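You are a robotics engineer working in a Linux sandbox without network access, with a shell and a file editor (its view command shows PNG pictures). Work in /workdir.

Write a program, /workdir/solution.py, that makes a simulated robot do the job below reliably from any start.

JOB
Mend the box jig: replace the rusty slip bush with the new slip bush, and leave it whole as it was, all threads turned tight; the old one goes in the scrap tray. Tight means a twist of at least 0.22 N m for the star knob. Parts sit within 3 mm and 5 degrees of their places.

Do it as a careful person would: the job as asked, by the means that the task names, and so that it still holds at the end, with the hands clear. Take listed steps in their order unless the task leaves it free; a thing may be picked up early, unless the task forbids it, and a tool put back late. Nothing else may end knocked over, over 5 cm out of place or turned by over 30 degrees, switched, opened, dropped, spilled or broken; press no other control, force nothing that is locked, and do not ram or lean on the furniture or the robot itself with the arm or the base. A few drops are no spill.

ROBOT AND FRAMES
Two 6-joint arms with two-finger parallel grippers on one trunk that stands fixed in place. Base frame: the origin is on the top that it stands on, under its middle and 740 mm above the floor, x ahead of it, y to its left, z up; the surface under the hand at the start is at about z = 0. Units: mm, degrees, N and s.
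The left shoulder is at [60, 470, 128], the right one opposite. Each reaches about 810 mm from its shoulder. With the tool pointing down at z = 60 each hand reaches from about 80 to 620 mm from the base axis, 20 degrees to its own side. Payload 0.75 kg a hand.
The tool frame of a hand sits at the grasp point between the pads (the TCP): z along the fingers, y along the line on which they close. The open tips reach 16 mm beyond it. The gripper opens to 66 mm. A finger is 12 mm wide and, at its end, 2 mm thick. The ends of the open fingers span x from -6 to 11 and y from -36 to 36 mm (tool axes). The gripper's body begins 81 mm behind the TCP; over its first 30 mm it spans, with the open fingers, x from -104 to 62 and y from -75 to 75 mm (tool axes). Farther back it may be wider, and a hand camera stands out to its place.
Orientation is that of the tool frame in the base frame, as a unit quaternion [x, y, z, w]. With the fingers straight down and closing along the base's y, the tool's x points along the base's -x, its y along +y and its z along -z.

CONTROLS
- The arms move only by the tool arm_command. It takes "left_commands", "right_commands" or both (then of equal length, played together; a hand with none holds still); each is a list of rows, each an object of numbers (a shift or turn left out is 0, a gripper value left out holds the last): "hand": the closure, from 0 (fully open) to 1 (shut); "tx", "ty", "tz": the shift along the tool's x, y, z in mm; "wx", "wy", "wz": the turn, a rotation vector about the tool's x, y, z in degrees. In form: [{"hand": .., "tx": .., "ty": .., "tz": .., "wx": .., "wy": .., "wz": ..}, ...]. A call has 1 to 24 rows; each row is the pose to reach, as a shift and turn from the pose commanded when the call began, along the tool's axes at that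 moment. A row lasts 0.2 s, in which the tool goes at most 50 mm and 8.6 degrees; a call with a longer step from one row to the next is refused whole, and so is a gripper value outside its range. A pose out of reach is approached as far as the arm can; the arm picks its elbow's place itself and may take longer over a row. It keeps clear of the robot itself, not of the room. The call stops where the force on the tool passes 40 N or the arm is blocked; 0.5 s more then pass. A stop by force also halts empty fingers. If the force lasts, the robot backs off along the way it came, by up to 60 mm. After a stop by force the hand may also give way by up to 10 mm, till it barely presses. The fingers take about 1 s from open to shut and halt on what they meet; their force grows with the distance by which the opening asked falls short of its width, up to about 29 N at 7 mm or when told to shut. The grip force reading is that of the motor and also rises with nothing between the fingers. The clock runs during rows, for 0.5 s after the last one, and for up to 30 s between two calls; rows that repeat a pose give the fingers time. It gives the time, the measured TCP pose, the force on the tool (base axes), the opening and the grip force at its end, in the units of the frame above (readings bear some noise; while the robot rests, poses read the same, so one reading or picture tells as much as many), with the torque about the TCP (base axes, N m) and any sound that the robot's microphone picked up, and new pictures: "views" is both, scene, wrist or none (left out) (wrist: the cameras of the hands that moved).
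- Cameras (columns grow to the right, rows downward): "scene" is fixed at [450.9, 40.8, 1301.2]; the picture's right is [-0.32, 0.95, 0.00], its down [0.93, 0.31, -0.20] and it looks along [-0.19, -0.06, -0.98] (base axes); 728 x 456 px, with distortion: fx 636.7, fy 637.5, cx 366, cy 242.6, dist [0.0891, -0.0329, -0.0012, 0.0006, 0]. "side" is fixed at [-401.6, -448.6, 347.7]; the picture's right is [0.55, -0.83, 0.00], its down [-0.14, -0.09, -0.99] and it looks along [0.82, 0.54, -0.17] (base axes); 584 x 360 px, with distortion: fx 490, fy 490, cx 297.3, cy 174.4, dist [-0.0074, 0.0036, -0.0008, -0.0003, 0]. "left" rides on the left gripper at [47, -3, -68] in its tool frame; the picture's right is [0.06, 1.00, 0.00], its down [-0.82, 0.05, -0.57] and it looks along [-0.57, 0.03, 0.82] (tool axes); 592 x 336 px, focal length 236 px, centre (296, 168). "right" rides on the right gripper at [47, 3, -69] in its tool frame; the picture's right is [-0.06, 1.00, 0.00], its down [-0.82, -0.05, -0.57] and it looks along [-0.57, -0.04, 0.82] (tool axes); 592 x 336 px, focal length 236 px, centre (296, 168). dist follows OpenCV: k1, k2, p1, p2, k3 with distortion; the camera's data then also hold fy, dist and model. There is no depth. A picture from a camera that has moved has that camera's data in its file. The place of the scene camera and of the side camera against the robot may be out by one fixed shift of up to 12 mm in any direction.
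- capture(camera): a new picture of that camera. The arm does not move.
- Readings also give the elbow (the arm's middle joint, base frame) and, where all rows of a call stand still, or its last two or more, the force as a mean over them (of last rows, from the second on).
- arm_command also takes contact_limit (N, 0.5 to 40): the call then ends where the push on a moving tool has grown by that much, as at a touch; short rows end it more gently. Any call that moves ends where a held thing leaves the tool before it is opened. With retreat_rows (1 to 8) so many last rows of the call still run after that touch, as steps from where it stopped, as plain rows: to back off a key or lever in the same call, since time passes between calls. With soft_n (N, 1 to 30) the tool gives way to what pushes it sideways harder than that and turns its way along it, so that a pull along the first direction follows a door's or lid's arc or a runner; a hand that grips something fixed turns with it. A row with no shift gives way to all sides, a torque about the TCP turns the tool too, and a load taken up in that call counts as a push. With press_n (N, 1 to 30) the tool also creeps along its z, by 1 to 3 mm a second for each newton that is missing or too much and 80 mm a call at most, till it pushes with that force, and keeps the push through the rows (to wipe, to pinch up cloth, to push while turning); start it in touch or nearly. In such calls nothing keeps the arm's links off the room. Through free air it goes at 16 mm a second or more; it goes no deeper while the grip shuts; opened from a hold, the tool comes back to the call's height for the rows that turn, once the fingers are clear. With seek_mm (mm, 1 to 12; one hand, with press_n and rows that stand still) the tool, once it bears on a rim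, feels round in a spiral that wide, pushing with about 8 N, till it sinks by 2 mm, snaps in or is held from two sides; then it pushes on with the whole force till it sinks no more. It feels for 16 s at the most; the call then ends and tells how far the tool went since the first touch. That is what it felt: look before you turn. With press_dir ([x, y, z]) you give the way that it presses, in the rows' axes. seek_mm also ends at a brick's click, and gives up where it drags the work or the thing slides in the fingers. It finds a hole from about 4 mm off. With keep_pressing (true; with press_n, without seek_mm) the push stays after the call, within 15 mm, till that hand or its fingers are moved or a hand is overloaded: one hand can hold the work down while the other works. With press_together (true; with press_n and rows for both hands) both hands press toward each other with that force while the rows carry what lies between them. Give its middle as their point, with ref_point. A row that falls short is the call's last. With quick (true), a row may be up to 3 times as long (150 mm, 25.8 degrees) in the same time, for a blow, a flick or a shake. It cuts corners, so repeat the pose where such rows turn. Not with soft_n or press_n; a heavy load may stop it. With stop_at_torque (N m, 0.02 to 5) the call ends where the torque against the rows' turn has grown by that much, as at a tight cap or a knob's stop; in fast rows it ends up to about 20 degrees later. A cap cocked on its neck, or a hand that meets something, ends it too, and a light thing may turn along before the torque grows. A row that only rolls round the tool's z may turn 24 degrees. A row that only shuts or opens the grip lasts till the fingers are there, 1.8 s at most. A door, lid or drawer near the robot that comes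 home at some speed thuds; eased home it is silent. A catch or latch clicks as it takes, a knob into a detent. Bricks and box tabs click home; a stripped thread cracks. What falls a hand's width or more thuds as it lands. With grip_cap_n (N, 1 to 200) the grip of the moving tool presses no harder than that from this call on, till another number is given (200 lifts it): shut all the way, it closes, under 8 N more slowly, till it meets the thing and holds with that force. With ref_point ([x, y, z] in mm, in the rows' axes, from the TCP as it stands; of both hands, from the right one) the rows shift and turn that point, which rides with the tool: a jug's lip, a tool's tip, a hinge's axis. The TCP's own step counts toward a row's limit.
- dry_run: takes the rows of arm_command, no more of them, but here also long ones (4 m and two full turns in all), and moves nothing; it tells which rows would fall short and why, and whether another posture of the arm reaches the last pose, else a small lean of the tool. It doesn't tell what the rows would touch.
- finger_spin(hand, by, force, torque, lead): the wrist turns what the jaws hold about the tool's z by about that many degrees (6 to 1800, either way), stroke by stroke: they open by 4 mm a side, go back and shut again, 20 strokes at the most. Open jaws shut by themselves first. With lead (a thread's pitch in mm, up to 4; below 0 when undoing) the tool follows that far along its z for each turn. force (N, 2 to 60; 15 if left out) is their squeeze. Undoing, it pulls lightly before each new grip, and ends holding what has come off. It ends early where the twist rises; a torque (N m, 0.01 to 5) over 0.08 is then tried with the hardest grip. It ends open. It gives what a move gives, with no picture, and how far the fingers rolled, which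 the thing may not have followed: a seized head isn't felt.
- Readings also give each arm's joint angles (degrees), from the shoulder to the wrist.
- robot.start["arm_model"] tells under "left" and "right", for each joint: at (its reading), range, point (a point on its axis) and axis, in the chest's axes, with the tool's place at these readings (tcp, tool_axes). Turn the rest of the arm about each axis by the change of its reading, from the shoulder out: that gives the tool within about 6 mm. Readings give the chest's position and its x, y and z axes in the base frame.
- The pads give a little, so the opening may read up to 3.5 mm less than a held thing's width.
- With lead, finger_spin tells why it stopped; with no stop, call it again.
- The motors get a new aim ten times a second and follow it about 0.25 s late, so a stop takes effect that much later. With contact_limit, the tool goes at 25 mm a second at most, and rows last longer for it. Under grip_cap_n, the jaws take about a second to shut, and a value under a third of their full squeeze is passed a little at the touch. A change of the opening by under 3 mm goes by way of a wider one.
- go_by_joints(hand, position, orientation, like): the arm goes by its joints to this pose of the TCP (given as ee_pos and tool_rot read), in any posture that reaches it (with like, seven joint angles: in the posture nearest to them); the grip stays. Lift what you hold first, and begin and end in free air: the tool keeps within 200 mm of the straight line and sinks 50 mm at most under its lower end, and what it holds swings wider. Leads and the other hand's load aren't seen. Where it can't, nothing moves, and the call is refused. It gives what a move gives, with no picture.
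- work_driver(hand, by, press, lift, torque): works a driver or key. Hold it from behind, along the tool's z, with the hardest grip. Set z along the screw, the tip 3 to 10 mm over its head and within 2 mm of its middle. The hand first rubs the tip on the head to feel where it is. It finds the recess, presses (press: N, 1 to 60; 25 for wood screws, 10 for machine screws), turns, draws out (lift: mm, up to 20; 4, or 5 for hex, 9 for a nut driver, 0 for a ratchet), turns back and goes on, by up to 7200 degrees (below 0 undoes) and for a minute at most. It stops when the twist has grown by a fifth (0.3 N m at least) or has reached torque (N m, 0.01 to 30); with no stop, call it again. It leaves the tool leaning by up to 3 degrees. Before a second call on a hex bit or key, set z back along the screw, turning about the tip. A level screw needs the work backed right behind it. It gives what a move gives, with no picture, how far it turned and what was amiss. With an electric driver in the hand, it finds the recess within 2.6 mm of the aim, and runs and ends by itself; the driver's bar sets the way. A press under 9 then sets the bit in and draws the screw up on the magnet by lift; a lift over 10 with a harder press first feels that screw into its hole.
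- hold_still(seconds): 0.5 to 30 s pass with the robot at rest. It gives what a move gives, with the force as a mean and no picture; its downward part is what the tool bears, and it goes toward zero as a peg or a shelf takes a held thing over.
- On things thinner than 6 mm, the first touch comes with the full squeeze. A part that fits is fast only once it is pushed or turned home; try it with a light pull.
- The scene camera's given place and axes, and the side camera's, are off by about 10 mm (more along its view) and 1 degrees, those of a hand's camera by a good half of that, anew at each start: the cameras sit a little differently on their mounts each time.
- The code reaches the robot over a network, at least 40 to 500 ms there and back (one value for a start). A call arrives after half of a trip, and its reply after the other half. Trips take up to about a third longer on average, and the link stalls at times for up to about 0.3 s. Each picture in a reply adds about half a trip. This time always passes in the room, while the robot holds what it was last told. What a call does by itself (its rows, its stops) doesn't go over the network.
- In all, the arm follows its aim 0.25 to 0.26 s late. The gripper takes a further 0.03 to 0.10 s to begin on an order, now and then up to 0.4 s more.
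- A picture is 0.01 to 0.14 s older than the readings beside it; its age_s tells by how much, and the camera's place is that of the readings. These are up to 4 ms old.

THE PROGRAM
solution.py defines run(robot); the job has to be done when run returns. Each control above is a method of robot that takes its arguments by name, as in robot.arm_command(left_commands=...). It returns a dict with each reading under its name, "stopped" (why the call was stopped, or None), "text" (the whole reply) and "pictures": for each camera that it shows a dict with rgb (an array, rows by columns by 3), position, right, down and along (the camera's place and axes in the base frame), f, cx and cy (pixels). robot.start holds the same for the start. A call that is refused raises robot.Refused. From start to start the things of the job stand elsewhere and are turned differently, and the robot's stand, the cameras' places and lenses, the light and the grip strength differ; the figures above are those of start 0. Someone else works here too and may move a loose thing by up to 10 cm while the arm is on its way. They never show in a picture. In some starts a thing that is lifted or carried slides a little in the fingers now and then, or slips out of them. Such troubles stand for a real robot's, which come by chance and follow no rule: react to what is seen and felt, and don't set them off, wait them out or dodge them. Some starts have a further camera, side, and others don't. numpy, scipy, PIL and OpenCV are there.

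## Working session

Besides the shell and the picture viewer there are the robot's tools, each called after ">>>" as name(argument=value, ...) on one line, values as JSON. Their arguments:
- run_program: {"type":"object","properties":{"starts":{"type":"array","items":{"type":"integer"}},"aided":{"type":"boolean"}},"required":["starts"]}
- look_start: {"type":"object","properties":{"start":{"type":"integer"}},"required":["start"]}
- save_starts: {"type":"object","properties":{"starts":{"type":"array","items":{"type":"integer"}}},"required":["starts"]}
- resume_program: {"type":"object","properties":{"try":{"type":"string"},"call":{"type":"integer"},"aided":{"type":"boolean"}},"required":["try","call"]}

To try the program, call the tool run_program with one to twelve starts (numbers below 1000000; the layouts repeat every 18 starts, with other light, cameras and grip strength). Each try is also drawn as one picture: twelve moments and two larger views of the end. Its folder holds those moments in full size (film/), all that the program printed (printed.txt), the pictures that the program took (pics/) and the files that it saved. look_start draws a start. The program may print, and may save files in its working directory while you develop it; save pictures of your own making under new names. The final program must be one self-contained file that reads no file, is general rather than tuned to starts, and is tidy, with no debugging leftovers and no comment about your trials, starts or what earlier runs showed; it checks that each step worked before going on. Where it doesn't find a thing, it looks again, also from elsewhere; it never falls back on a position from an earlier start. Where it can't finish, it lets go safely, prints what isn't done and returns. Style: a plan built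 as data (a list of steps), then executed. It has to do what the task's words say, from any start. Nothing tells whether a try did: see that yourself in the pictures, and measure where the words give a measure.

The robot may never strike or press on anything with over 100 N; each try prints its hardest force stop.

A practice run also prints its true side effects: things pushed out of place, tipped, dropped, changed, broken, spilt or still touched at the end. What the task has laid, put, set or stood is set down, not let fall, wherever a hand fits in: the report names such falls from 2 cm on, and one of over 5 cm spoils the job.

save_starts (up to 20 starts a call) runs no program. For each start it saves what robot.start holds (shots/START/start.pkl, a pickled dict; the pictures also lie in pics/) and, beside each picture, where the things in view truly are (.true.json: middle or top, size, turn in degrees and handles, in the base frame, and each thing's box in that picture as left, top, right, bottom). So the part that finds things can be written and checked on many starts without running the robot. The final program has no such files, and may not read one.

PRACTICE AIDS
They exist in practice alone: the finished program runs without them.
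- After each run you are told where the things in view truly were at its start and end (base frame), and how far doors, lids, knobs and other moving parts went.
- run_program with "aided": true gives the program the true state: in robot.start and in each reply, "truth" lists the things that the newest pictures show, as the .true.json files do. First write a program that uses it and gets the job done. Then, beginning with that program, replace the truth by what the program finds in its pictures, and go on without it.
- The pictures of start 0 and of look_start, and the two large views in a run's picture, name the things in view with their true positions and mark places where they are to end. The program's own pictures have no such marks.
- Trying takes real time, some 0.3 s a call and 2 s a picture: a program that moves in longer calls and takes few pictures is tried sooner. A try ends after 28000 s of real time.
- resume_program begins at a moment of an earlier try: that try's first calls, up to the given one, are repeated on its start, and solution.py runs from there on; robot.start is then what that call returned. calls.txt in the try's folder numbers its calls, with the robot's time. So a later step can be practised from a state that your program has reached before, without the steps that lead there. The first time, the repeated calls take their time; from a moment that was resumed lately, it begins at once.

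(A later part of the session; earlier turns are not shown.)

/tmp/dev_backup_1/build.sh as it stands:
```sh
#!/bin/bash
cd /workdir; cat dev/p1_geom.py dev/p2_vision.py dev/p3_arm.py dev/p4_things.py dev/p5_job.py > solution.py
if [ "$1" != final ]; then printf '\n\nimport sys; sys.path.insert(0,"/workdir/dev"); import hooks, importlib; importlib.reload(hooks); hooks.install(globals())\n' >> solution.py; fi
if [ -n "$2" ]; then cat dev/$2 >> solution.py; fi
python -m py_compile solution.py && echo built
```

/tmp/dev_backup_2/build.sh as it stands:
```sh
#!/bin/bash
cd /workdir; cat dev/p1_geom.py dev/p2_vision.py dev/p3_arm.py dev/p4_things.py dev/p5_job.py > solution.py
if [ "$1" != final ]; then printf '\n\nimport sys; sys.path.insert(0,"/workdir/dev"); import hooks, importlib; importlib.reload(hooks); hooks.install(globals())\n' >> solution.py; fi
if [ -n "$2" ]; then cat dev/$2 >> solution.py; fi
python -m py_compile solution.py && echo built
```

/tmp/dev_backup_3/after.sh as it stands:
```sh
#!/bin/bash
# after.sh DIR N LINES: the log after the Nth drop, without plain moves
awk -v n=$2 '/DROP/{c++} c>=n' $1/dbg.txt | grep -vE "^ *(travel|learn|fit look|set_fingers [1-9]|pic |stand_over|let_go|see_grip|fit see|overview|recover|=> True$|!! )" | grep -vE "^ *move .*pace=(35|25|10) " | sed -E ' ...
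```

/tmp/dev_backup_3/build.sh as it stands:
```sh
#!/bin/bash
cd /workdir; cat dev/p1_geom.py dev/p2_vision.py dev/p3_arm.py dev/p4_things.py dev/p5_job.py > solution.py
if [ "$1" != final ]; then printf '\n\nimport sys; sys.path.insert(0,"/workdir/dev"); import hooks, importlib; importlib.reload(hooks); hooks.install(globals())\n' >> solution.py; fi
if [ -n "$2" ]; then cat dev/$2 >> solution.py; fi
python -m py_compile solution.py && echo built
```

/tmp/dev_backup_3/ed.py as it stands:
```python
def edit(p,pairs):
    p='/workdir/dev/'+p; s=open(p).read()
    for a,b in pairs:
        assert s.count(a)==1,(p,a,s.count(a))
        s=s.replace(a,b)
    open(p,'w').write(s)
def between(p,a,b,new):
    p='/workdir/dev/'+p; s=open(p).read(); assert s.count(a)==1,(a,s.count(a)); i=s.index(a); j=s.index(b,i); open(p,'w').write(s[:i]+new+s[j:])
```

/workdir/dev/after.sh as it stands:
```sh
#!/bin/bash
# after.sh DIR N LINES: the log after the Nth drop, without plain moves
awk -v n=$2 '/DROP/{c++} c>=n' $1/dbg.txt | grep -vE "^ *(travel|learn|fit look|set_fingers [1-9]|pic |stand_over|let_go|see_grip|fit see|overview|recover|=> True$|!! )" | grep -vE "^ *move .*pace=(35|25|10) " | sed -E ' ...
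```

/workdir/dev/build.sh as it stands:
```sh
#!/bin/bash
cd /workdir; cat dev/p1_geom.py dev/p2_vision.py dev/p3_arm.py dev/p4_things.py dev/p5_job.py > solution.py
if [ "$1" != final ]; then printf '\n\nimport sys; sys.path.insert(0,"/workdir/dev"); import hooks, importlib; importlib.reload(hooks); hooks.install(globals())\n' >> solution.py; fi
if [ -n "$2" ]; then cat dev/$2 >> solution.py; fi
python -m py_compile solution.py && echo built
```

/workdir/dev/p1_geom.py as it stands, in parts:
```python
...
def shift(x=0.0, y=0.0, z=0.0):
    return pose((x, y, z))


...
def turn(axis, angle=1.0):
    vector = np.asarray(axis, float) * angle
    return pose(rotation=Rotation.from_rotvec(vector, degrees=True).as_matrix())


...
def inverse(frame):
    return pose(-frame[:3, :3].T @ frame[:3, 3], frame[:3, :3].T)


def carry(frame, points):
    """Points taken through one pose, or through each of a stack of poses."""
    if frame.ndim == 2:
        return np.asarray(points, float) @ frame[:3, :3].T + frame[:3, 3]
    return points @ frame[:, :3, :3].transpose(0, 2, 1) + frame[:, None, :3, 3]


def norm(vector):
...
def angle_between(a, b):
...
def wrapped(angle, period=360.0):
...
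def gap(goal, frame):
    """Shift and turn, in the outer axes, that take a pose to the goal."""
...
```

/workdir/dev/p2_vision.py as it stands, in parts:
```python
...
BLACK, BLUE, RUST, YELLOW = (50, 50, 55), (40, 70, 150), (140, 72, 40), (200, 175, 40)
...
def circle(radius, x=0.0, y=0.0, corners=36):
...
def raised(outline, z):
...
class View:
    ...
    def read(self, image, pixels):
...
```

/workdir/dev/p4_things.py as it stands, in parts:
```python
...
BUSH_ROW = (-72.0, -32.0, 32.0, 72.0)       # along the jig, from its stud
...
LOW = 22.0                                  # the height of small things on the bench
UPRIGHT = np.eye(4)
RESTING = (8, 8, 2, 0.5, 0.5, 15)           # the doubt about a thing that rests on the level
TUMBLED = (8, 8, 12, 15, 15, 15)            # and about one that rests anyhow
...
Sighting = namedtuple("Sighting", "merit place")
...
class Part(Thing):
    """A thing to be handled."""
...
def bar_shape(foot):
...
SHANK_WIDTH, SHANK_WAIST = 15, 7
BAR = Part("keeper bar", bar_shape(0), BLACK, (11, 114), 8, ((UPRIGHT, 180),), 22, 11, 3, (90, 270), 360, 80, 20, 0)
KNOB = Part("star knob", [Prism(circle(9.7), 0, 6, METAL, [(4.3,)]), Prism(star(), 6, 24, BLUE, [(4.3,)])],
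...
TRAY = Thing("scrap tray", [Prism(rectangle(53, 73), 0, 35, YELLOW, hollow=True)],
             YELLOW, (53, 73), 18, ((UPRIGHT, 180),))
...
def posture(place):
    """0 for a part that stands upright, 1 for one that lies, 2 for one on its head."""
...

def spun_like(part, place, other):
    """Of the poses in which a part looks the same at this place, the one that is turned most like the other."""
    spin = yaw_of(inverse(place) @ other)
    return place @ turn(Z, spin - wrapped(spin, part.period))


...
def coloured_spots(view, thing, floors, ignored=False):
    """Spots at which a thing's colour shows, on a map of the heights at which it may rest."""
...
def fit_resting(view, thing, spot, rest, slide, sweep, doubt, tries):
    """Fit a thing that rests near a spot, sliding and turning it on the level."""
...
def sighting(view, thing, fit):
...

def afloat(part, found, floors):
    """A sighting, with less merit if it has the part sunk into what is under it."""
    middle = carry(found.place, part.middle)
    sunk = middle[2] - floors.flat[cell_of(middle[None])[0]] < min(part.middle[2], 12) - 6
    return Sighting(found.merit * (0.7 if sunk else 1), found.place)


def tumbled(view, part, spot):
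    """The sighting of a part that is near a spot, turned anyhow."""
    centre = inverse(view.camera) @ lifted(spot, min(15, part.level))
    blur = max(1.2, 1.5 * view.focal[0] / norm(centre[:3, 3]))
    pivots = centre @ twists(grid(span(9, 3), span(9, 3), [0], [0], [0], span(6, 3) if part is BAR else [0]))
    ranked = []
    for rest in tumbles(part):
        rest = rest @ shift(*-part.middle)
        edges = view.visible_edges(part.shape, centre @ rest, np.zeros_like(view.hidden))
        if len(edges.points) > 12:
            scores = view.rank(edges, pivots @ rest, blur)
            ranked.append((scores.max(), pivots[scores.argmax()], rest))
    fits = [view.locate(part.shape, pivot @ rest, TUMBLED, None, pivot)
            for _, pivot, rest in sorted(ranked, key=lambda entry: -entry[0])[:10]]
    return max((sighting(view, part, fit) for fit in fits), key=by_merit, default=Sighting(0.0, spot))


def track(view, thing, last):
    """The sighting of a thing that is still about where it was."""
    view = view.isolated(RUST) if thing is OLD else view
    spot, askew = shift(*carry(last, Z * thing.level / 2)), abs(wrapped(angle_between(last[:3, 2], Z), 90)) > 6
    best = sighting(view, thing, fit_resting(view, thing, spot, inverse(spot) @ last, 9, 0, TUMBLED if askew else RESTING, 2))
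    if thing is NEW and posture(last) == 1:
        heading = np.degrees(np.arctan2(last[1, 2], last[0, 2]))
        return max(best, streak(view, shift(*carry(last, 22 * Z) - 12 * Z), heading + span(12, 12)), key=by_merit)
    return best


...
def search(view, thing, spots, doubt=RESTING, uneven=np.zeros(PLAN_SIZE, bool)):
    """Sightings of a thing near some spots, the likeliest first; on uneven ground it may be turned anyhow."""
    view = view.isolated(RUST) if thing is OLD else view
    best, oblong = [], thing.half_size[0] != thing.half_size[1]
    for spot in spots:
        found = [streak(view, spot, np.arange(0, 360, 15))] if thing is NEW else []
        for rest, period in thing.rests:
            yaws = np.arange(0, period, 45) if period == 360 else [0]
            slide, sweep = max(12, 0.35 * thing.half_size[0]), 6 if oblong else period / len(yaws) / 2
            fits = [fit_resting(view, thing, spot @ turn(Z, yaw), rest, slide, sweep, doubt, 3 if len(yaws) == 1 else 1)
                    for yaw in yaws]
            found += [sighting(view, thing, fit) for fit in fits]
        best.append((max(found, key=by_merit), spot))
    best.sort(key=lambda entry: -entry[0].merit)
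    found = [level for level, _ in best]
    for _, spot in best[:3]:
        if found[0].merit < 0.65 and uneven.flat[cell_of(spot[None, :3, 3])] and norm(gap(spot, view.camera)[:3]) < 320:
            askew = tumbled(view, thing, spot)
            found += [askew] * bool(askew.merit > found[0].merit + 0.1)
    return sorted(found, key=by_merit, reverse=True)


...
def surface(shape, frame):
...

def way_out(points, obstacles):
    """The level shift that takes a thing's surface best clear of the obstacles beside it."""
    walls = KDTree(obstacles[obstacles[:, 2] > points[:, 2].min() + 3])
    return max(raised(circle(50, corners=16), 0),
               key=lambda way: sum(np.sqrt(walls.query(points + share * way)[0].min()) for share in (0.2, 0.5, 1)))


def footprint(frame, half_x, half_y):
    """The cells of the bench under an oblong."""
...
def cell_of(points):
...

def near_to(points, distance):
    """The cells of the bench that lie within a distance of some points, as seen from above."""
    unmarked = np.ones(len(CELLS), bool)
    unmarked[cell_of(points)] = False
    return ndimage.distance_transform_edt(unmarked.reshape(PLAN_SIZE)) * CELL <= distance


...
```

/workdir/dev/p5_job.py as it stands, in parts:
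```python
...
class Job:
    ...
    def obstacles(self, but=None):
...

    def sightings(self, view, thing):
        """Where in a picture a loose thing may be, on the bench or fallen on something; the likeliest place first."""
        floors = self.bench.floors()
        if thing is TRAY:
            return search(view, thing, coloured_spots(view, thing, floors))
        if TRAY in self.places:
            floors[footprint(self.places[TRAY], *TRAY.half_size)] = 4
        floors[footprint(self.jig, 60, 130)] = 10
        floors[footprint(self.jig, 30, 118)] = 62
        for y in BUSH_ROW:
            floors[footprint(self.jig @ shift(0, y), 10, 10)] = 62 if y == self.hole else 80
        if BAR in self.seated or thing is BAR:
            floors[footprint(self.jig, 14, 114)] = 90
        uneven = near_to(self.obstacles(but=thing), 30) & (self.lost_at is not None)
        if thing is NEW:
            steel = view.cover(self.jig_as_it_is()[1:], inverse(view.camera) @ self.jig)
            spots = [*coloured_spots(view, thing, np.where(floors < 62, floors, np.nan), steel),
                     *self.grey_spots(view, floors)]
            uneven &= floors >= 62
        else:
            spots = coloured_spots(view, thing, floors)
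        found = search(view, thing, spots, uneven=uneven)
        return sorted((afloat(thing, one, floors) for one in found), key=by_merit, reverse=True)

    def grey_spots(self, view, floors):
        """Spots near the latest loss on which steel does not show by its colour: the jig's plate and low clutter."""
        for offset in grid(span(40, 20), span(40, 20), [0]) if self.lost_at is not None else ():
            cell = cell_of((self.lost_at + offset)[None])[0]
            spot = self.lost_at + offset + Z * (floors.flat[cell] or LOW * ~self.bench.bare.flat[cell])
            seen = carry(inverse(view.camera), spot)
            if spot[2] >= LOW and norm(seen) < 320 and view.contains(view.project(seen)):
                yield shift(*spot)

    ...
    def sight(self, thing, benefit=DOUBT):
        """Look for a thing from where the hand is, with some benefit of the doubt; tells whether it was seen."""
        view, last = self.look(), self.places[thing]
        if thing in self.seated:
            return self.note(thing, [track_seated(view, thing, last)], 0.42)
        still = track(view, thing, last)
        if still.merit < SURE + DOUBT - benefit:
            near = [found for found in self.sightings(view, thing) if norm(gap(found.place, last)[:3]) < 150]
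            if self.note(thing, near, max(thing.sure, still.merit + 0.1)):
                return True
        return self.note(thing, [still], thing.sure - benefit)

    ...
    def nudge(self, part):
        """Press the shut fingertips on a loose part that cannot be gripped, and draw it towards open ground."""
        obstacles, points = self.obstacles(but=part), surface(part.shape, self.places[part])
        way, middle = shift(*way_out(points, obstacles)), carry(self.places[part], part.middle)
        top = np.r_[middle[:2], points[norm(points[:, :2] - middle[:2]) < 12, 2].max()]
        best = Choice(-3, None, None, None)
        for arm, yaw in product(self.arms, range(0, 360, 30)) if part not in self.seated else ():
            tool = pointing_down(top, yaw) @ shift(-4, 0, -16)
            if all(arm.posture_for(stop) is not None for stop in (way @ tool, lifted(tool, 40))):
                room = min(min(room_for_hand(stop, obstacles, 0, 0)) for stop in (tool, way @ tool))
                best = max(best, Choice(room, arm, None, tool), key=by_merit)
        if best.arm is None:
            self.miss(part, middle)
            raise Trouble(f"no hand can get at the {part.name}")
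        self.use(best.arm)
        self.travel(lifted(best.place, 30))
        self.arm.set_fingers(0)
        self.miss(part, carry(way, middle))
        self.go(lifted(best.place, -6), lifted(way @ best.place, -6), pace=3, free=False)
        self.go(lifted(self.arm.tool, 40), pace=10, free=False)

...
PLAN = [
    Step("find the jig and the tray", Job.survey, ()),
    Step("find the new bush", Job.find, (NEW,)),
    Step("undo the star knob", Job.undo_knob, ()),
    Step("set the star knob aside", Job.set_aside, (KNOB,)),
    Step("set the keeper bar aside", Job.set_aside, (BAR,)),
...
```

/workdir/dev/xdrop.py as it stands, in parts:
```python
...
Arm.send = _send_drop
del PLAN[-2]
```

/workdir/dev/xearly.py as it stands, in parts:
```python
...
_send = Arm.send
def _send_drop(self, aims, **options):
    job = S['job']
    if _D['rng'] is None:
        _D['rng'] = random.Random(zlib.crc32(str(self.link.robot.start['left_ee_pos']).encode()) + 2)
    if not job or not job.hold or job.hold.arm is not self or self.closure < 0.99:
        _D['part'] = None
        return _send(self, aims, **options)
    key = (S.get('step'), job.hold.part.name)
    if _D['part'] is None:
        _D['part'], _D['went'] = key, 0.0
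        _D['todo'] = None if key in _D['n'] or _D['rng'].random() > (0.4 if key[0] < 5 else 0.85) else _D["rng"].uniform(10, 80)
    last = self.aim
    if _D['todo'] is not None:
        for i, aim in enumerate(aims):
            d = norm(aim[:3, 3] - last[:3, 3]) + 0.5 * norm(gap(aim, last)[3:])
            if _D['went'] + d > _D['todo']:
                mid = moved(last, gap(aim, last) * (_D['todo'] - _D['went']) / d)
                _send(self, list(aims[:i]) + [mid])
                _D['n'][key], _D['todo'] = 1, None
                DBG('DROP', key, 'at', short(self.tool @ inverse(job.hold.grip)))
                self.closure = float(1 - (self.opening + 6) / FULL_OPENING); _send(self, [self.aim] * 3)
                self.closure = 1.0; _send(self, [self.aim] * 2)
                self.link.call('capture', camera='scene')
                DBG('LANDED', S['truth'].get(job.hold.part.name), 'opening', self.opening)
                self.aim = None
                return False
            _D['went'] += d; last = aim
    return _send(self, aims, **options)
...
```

```bash
cd /workdir/dev; python - <<'E'
from ed import *
edit('p4_things.py',[
('''BAR = Part("keeper bar", bar_shape(0), BLACK, (11, 114), 8, ((UPRIGHT, 180),), 22, 11, 3, (90, 270), 360, 80, 20, 0)''',
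'''BAR = Part("keeper bar", bar_shape(0), BLACK, (11, 114), 8, ((UPRIGHT, 180), (shift(-5, 0, 11) @ turn(Y, 90), 180)),
           22, 11, 3, (90, 270), 360, 80, 20, 0)'''),
('''def spun_like(part''','''def askew(place):
    """Tells whether a part leans on something, rather than standing or lying level."""
    return abs(wrapped(angle_between(place[:3, 2], Z), 90)) > 6


def spun_like(part'''),
('''    spot, askew = shift(*carry(last, Z * thing.level / 2)), abs(wrapped(angle_between(last[:3, 2], Z), 90)) > 6
    best = sighting(view, thing, fit_resting(view, thing, spot, inverse(spot) @ last, 9, 0, TUMBLED if askew else RESTING, 2))
''','''    spot, doubt = shift(*carry(last, Z * thing.level / 2)), TUMBLED if askew(last) else RESTING
    best = sighting(view, thing, fit_resting(view, thing, spot, inverse(spot) @ last, 9, 0, doubt, 2))
'''),
('''        if found[0].merit < 0.65 and uneven.flat[cell_of(spot[None, :3, 3])] and norm(gap(spot, view.camera)[:3]) < 320:
            askew = tumbled(view, thing, spot)
            found += [askew] * bool(askew.merit > found[0].merit + 0.1)
''','''        close = norm(gap(spot, view.camera)[:3]) < 320
        if close and found[0].merit < 0.65 and read_map(uneven, spot[:3, 3]):
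            leaning = tumbled(view, thing, spot)
            if leaning.merit > found[0].merit + 0.1:
                found.append(leaning)
'''),
('''def near_to(points''','''def read_map(cells, point):
    return cells.flat[cell_of(point[None])[0]]


def near_to(points'''),
('''def way_out(points, obstacles):
    """The level shift that takes a thing's surface best clear of the obstacles beside it."""
    walls = KDTree(obstacles[obstacles[:, 2] > points[:, 2].min() + 3])
    return max(raised(circle(50, corners=16), 0),
               key=lambda way: sum(np.sqrt(walls.query(points + share * way)[0].min()) for share in (0.2, 0.5, 1)))
''','''def way_out(part, place, obstacles):
    """The level shift that takes a part best clear of the obstacles beside it, or topples a bar that is on edge."""
    points = surface(part.shape, place)
    walls = KDTree(obstacles[obstacles[:, 2] > points[:, 2].min() + 3])
    ways = np.outer((-30, 30), place[:2, 2]) if part is BAR and posture(place) == 1 else circle(50, corners=16)
    return max(raised(ways, 0),
               key=lambda way: sum(np.sqrt(walls.query(points + share * way)[0].min()) for share in (0.2, 0.5, 1)))
'''),
])
between('p4_things.py','def afloat(','def tumbled(','''def afloat(view, part, found, floors):
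    """A sighting that has the part sunk into what is under it is drawn towards the camera, or else doubted."""
    middle = carry(found.place, part.middle)
    depth = read_map(floors, middle) + min(part.middle[2], 12) - middle[2]
    if askew(found.place) and 2 < depth < 20:
        ray = view.camera[:3, 3] - middle
        return Sighting(found.merit, shift(*ray * depth / ray[2]) @ found.place)
    return Sighting(found.merit * (0.7 if depth > 6 else 1), found.place)


''')
between('p5_job.py','    def sightings(self','        uneven = near_to(','''    def floors(self, part):
        """The map of the heights at which a loose part may rest."""
        floors = self.bench.floors()
        if TRAY in self.places:
            floors[footprint(self.places[TRAY], *TRAY.half_size)] = 4
        floors[footprint(self.jig, 60, 130)] = 10
        floors[footprint(self.jig, 30, 118)] = 62
        for y in BUSH_ROW:
            floors[footprint(self.jig @ shift(0, y), 10, 10)] = 62 if y == self.hole else 80
        if BAR in self.seated or part is BAR:
            floors[footprint(self.jig, 14, 114)] = 90
        return floors

    def sightings(self, view, thing):
        """Where in a picture a loose thing may be, on the bench or fallen on something; the likeliest place first."""
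        if thing is TRAY:
            return search(view, thing, coloured_spots(view, thing, self.bench.floors()))
        floors = self.floors(thing)
''')
edit('p5_job.py',[
('afloat(thing, one, floors)','afloat(view, thing, one, floors)'),
('''            cell = cell_of((self.lost_at + offset)[None])[0]
            spot = self.lost_at + offset + Z * (floors.flat[cell] or LOW * ~self.bench.bare.flat[cell])
''','''            spot = self.lost_at + offset
            spot[2] = read_map(floors, spot) or LOW * ~read_map(self.bench.bare, spot)
'''),
('''        still = track(view, thing, last)
''','''        still = track(view, thing, last)
        if askew(still.place):
            still = still._replace(place=afloat(view, thing, still, self.floors(thing)).place)
'''),
('shift(*way_out(points, obstacles))','shift(*way_out(part, self.places[part], obstacles))'),
])
E
grep -n "middle" p4_things.py | head -20; grep -n "def laid" -A9 p4_things.py
python - <<'E'
s=open('/workdir/dev/xdrop.py').read()
s=s.replace("                _send(self, list(aims[:i]) + [mid])\n","                if not _send(self, list(aims[:i]) + [mid]): return False\n").replace("del PLAN[-2]\n","del PLAN[-2:]\n")
open('/workdir/dev/xdrop.py','w').write(s)
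s=open('/workdir/dev/xearly.py').read()
s=s.replace("                _send(self, list(aims[:i]) + [mid])\n","                if not _send(self, list(aims[:i]) + [mid]): return False\n")+"del PLAN[-2:]\n"
open('/workdir/dev/xearly.py','w').write(s)
E
ls ../runs/025_start44/state_8* ../runs/025_start40/state_6*
```

```text
20:    """Something to be found; its frame has z up, and lies under its middle."""
47:    def middle(self):
126:            yield from ((shift(*part.middle) @ lean @ pointing_down((0, 0, 0), yaw) @ pads, 6) for yaw in (90, -90))
132:        return 2 * part.middle[2]
197:    facing = unit(inverse(frame)[:3, 3] - KNOB.middle)[2]
252:    middle = carry(found.place, part.middle)
253:    depth = read_map(floors, middle) + min(part.middle[2], 12) - middle[2]
255:        ray = view.camera[:3, 3] - middle
267:        rest = rest @ shift(*-part.middle)
136:def laid(part, spots, way, heading):
137-    """The poses in which a part can be put on some spots in one posture; if it lies, then best across the heading."""
138-    rest = next((rest for rest, _ in part.rests if posture(rest) == way), UPRIGHT)
139-    if posture(rest) != 1:
140-        return [spot @ rest for spot in spots]
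141-    return [shift(*spot[:3, 3]) @ turn(Z, heading + yaw) @ shift(*rest[:3, 3]) @ turn(Y, 90)
142-            for spot in spots[:5] for yaw in (90, -90, 45, -45, 135, -135, 0, 180)]
143-
144-
145-def tumbles(part):
../runs/025_start40/state_6_177.pkl
../runs/025_start40/state_6_198.pkl
../runs/025_start44/state_8_175.pkl
../runs/025_start44/state_8_192.pkl
```

```bash
cd /workdir; echo "RESUME=('/workdir/runs/025_start44/state_8_192.pkl', 8)
del PLAN[-2:]" > dev/xr.py; dev/build.sh dev xr.py; sed -n 190,194p runs/025_start44/calls.txt | cut -c1-150
```

```text
built
190 342.0 s go_by_joints
191 343.1 s arm_command
192 344.7 s arm_command
193 346.2 s arm_command
194 351.5 s arm_command
```

>>> resume_program(try="025_start44", call=192, aided=true)

```text
start 44: the program ran to its end; ended at 802 s after 230 calls; force stops 0; side effects: jig knob is still touched; picture: runs/026_start44/film.png
truly, at the start (base frame, mm): slip bush middle [222.0, 52.0, 62.0], turned -90.0 degrees; slip bush middle [222.0, 12.0, 62.0], turned -90.0 degrees; new slip bush middle [151.0, -139.0, 18.0], turned -33.0 degrees; slip bush middle [222.0, -92.0, 62.0], turned -90.0 degrees; keeper bar middle [222.0, -20.0, 85.0], turned -90.0 degrees; star knob middle [222.0, -20.0, 102.0], turned -90.0 degrees; rusty slip bush middle [222.0, -52.0, 62.0], turned -90.0 degrees; scrap tray top [192.0, 250.0, 4.0], turned -90.0 degrees; leaflet middle [424.0, 15.0, 133.0], turned -92.0 degrees; scrap tray middle [192.0, 250.0, 18.0], turned -90.0 degrees
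truly, at the end (base frame, mm): slip bush middle [222.0, 52.0, 62.0], turned -90.0 degrees; slip bush middle [222.0, 12.0, 62.0], turned -90.0 degrees; new slip bush middle [222.0, -52.0, 62.0], turned -41.0 degrees; slip bush middle [222.0, -92.0, 62.0], turned -90.0 degrees; keeper bar middle [222.0, -21.0, 85.0], turned -90.0 degrees; star knob middle [222.0, -20.0, 108.0], turned -73.0 degrees; rusty slip bush middle [193.0, 251.0, 22.0], turned -85.0 degrees; scrap tray top [192.0, 249.0, 4.0], turned -90.0 degrees; leaflet middle [434.0, 14.0, 133.0], turned -89.0 degrees; scrap tray middle [192.0, 249.0, 18.0], turned -90.0 degrees; dust cap middle [328.0, 635.0, 9.0], turned 0.0 degrees; cream clamp block middle [323.0, 744.0, 8.0], turned -90.0 degrees; brown clamp block middle [323.0, 798.0, 12.0], turned -90.0 degrees; cream clamp block middle [157.0, 744.0, 8.0], turned -90.0 degrees; brown clamp block middle [157.0, 798.0, 12.0], turned -90.0 degrees; black clamp block middle [323.0, 852.0, 9.0], turned -90.0 degrees
Trying to put the keeper bar back: the keeper bar could not be taken up.
The jig is mended.
```

```bash
cd /workdir; dev/after.sh runs/026_start44 0 400 175 | grep -vE "^(track|search|sight |overview|=> True|pic)" | head -75
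```

```text
STATE 8 after call 192 real 355 cpu 1 clock 344.7
fit keeper bar 
find keeper bar 
fell_back keeper bar 
fetch keeper bar _ 0 
choose keeper bar ([129.6 -258.9 0. 44.7 0. ],[177.5 -271.2 0. 64.7 0. ],[222.4 -283.4 0. 64.7 0. ],[267.4 -295.7 0. 64.7 0. ]..) 48.00 => None
choose keeper bar ([132.8 -262.7 11. 131.1 90. ],[126.3 -255.2 11. -48.9 90. ],[129.2 -263.9 11. 86.1 90. ],[124.6 -258.6 11. -3.9 90. ]..) 48.00 => None
nudge keeper bar 
set_fingers 0 => #200 r v[91. -224.2 66.2 -120.5 0.1] op 0.0 F[-0.8, 0.1, 0.8] Tz -0.02
MOVED keeper bar [92. -221. 11.] -> [86. -227. 12.] tilt 57 call 201
move v[90.8 -224.3 30.8 -120.3 0. ] v[70.3 -246.2 30.8 -120.3 0. ] pace=3 free=False => #201 r v[69.8 -245.7 30.6 -120.1 0.1] op 0.0 F[2.1, 2.9, -1.2] Tz 0.0
find keeper bar 
fell_back keeper bar 
=> False [90.4 -224.7 0.2 46.5 0.2] TRUE ([86.0, -227.0, 12.0], -44.0, 57)
choose keeper bar ([0. 0. 80. 0. 0.]) 0 => 36.5 right tool v[87.5 -222.7 20.1 136.5 0.2]
=> False
choose keeper bar ([135.6 -259. 0. 44.7 0. ],[183.5 -274.2 0. 64.7 0. ],[231.4 -286.5 0. 64.7 0. ],[276.3 -301.7 0. 44.7 0. ]..) 48.00 => None
choose keeper bar ([138.5 -263. 11. 126.7 90. ],[132.6 -255. 11. -53.3 90. ],[134.8 -263.9 11. 81.7 90. ],[130.6 -258.2 11. -8.3 90. ]..) 48.00 => None
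nudge keeper bar 
set_fingers 0 => #217 r v[103.4 -245.4 74.1 -120.6 0.4] op 0.0 F[0.9, 0.8, 1.3] Tz 0.01
move v[103.8 -244.6 39.5 -120.3 0. ] v[124.4 -222.8 39.5 -120.3 0. ] pace=3 free=False => #218 r v[124.8 -222.4 40.7 -120.6 0.1] op 0.0 F[-2.8, -2.4, -0.3] Tz 0.0
find keeper bar 
fell_back keeper bar 
=> False [99.9 -241.1 11.3 -134. 90.2] TRUE ([86.0, -227.0, 12.0], -44.0, 57)
=> False [120. -260.1 11.3 -137.2 90.2] TRUE ([86.0, -227.0, 12.0], -44.0, 57)
=> False [79.6 -220.2 11. -136.3 90.2] TRUE ([86.0, -227.0, 12.0], -44.0, 57)
=> False [156.9 -187.7 -7.3 15.4 68.7] TRUE ([86.0, -227.0, 12.0], -44.0, 57)
choose keeper bar ([129.6 -258.9 0. 44.7 0. ],[174.5 -271.2 0. 64.7 0. ],[219.5 -280.4 0. 64.7 0. ],[261.4 -298.6 0. 44.7 0. ]..) 48.00 => None
choose keeper bar ([132.8 -262.8 11. 130.3 90. ],[126.3 -255.1 11. -49.7 90. ],[129.1 -263.9 11. 85.3 90. ],[124.6 -258.5 11. -4.7 90. ]..) 48.00 => None
nudge keeper bar 
set_fingers 0 => #262 r v[90.7 -229.6 66.8 -120.3 0.1] op 0.0 F[1.0, 0.5, 1.0] Tz 0.02
move v[91.1 -229.7 31.7 -120.3 0. ] v[111.8 -208. 31.7 -120.3 0. ] pace=3 free=False => #263 r v[111.9 -206.7 32.5 -120.6 0.2] op 0.0 F[-2.6, -2.7, -0.2] Tz 0.0
find keeper bar 
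fell_back keeper bar 
=> False [91.8 -234.8 -4.3 45.6 0.1] TRUE ([86.0, -228.0, 12.0], -44.0, 51)
=> False [116.2 -258.7 -4.6 45.6 0. ] TRUE ([86.0, -228.0, 12.0], -44.0, 51)
=> False [140.5 -282.6 -4.9 45.6 0.1] TRUE ([86.0, -228.0, 12.0], -44.0, 51)
choose keeper bar ([129.6 -258.9 0. 44.7 0. ],[174.5 -268.2 0. 64.7 0. ],[222.5 -280.4 0. 64.7 0. ],[270.4 -298.7 0. 44.7 0. ]..) 48.00 => None
choose keeper bar ([134.1 -261. 11. 155.6 90. ],[125. -256.9 11. -24.4 90. ],[131.3 -263.6 11. 110.6 90. ],[124.9 -260.7 11. 20.6 90. ]..) 48.00 => None
nudge keeper bar 
set_fingers 0 => #295 r v[-9.3 -134.8 86.1 -90.5 0.1] op 0.0 F[0.6, 0.7, 0.9] Tz 0.02
move v[-9.3 -134.9 51.4 -90.3 0. ] v[-30. -155.8 51.4 -90.3 0. ] pace=3 free=False => #296 r v[-29.5 -155.8 50.2 -90.3 0.2] op 0.0 F[2.1, 4.0, -0.1] Tz 0.02
find keeper bar 
fell_back keeper bar 
=> False [89.1 -226.5 2.1 45.4 0.2] TRUE ([86.0, -228.0, 12.0], -44.0, 51)
=> False [60.4 -198.2 1.4 45.5 0.1] TRUE ([86.0, -228.0, 12.0], -44.0, 51)
=> False [98.3 -257.7 9.9 9.5 89.8] TRUE ([86.0, -228.0, 12.0], -44.0, 51)
=> False [204.9 -195.2 -0.5 -1.5 0.1] TRUE ([86.0, -228.0, 12.0], -44.0, 51)
choose keeper bar ([0. 0. 80. 0. 0.]) 0 => 34.8 right tool v[90.9 -234.5 18.9 -44.6 0.1]
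move v[91.5 -234.5 42. -44.5 0.1] pace=12.00 => #349 r v[92.2 -233.4 42. -44.6 0.1] op 37.8 F[0.2, 1.2, 1.2] Tz -0.04
move v[90.6 -233.7 21.2 -44.5 0.1] pace=12.00 => #351 r v[90.7 -233.7 22. -44.4 0.2] op 37.8 F[1.1, 0.1, 1.8] Tz -0.02
set_fingers 0 => #352 r v[90.5 -233.5 21.4 -44.3 0.1] op 9.9 F[1.5, 1.2, 4.2] Tz 0.0
=> False
choose keeper bar ([0. 0. 80. 0. 0.]) 0 => 30.8 right tool v[86.3 -229.5 21.2 135.5 0.1]
=> False [88.5 -231.6 2.2 45.5 0.1] TRUE ([86.0, -228.0, 11.0], -45.0, 90)
=> False
find keeper bar 
fell_back keeper bar 
choose keeper bar ([132.6 -259. 0. 44.7 0. ],[183.5 -271.2 0. 64.7 0. ],[234.4 -286.5 0. 64.7 0. ],[201.3 -319.3 0. 64.7 0. ]..) 48.00 => None
choose keeper bar ([135.8 -262.8 11. 130.4 90. ],[129.3 -255.2 11. -49.6 90. ],[132.2 -263.9 11. 85.4 90. ],[127.6 -258.6 11. -4.6 90. ]..) 48.00 => None
nudge keeper bar 
set_fingers 0 => #367 r v[83.3 -230.8 66.3 -150.2 0.3] op 0.0 F[0.5, -0.6, 0.4] Tz 0.01
MOVED keeper bar [86. -228. 11.] -> [104. -212. 12.] tilt 124 call 368
move v[84.5 -231.7 31.7 -150.3 0. ] v[105.6 -210.4 31.7 -150.3 0. ] pace=3 free=False => #368 r v[109.5 -207.3 38.3 -150.1 1. ] op 0.0 F[0.4, -0.8, 8.9] Tz 0.01
MOVED keeper bar [104. -212. 12.] -> [105. -213. 5.] tilt 180 call 369
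PRINT Trying to put the keeper bar back: the keeper bar could not be taken up.
STATE 8 after call 371 real 793 cpu 129 clock 720.9
fit keeper bar 
find keeper bar 
fell_back keeper bar 
fetch keeper bar _ 0 
choose keeper bar ([0. 0. 80. 0. 0.]) 0 => 27.3 right tool v[109.1 -217.1 17.3 -38.2 0.6]
move v[108. -216.9 42.7 -38.1 0.6] pace=12.00 => #383 r v[108.4 -217.1 42.6 -37.8 0.7] op 37.8 F[0.0, 0.3, 1.8] Tz -0.02
move v[107.6 -217. 19.2 -38.2 0.5] pace=12.00 => #385 r v[107.3 -214.3 21.6 -37.7 0.9] op 37.8 F[-1.4, 0.0, 4.4] Tz 0.07
move v[107.6 -217. 19.2 -38.2 0.5] pace=12.00 => #386 r v[107.4 -214.5 21.3 -37.6 0.9] op 37.8 F[-2.5, 1.4, 5.5] Tz 0.15
```

```bash
cd /workdir; dev/build.sh dev; rm -rf /tmp/dev_backup_4; cp -r dev /tmp/dev_backup_4
```

```text
built
```

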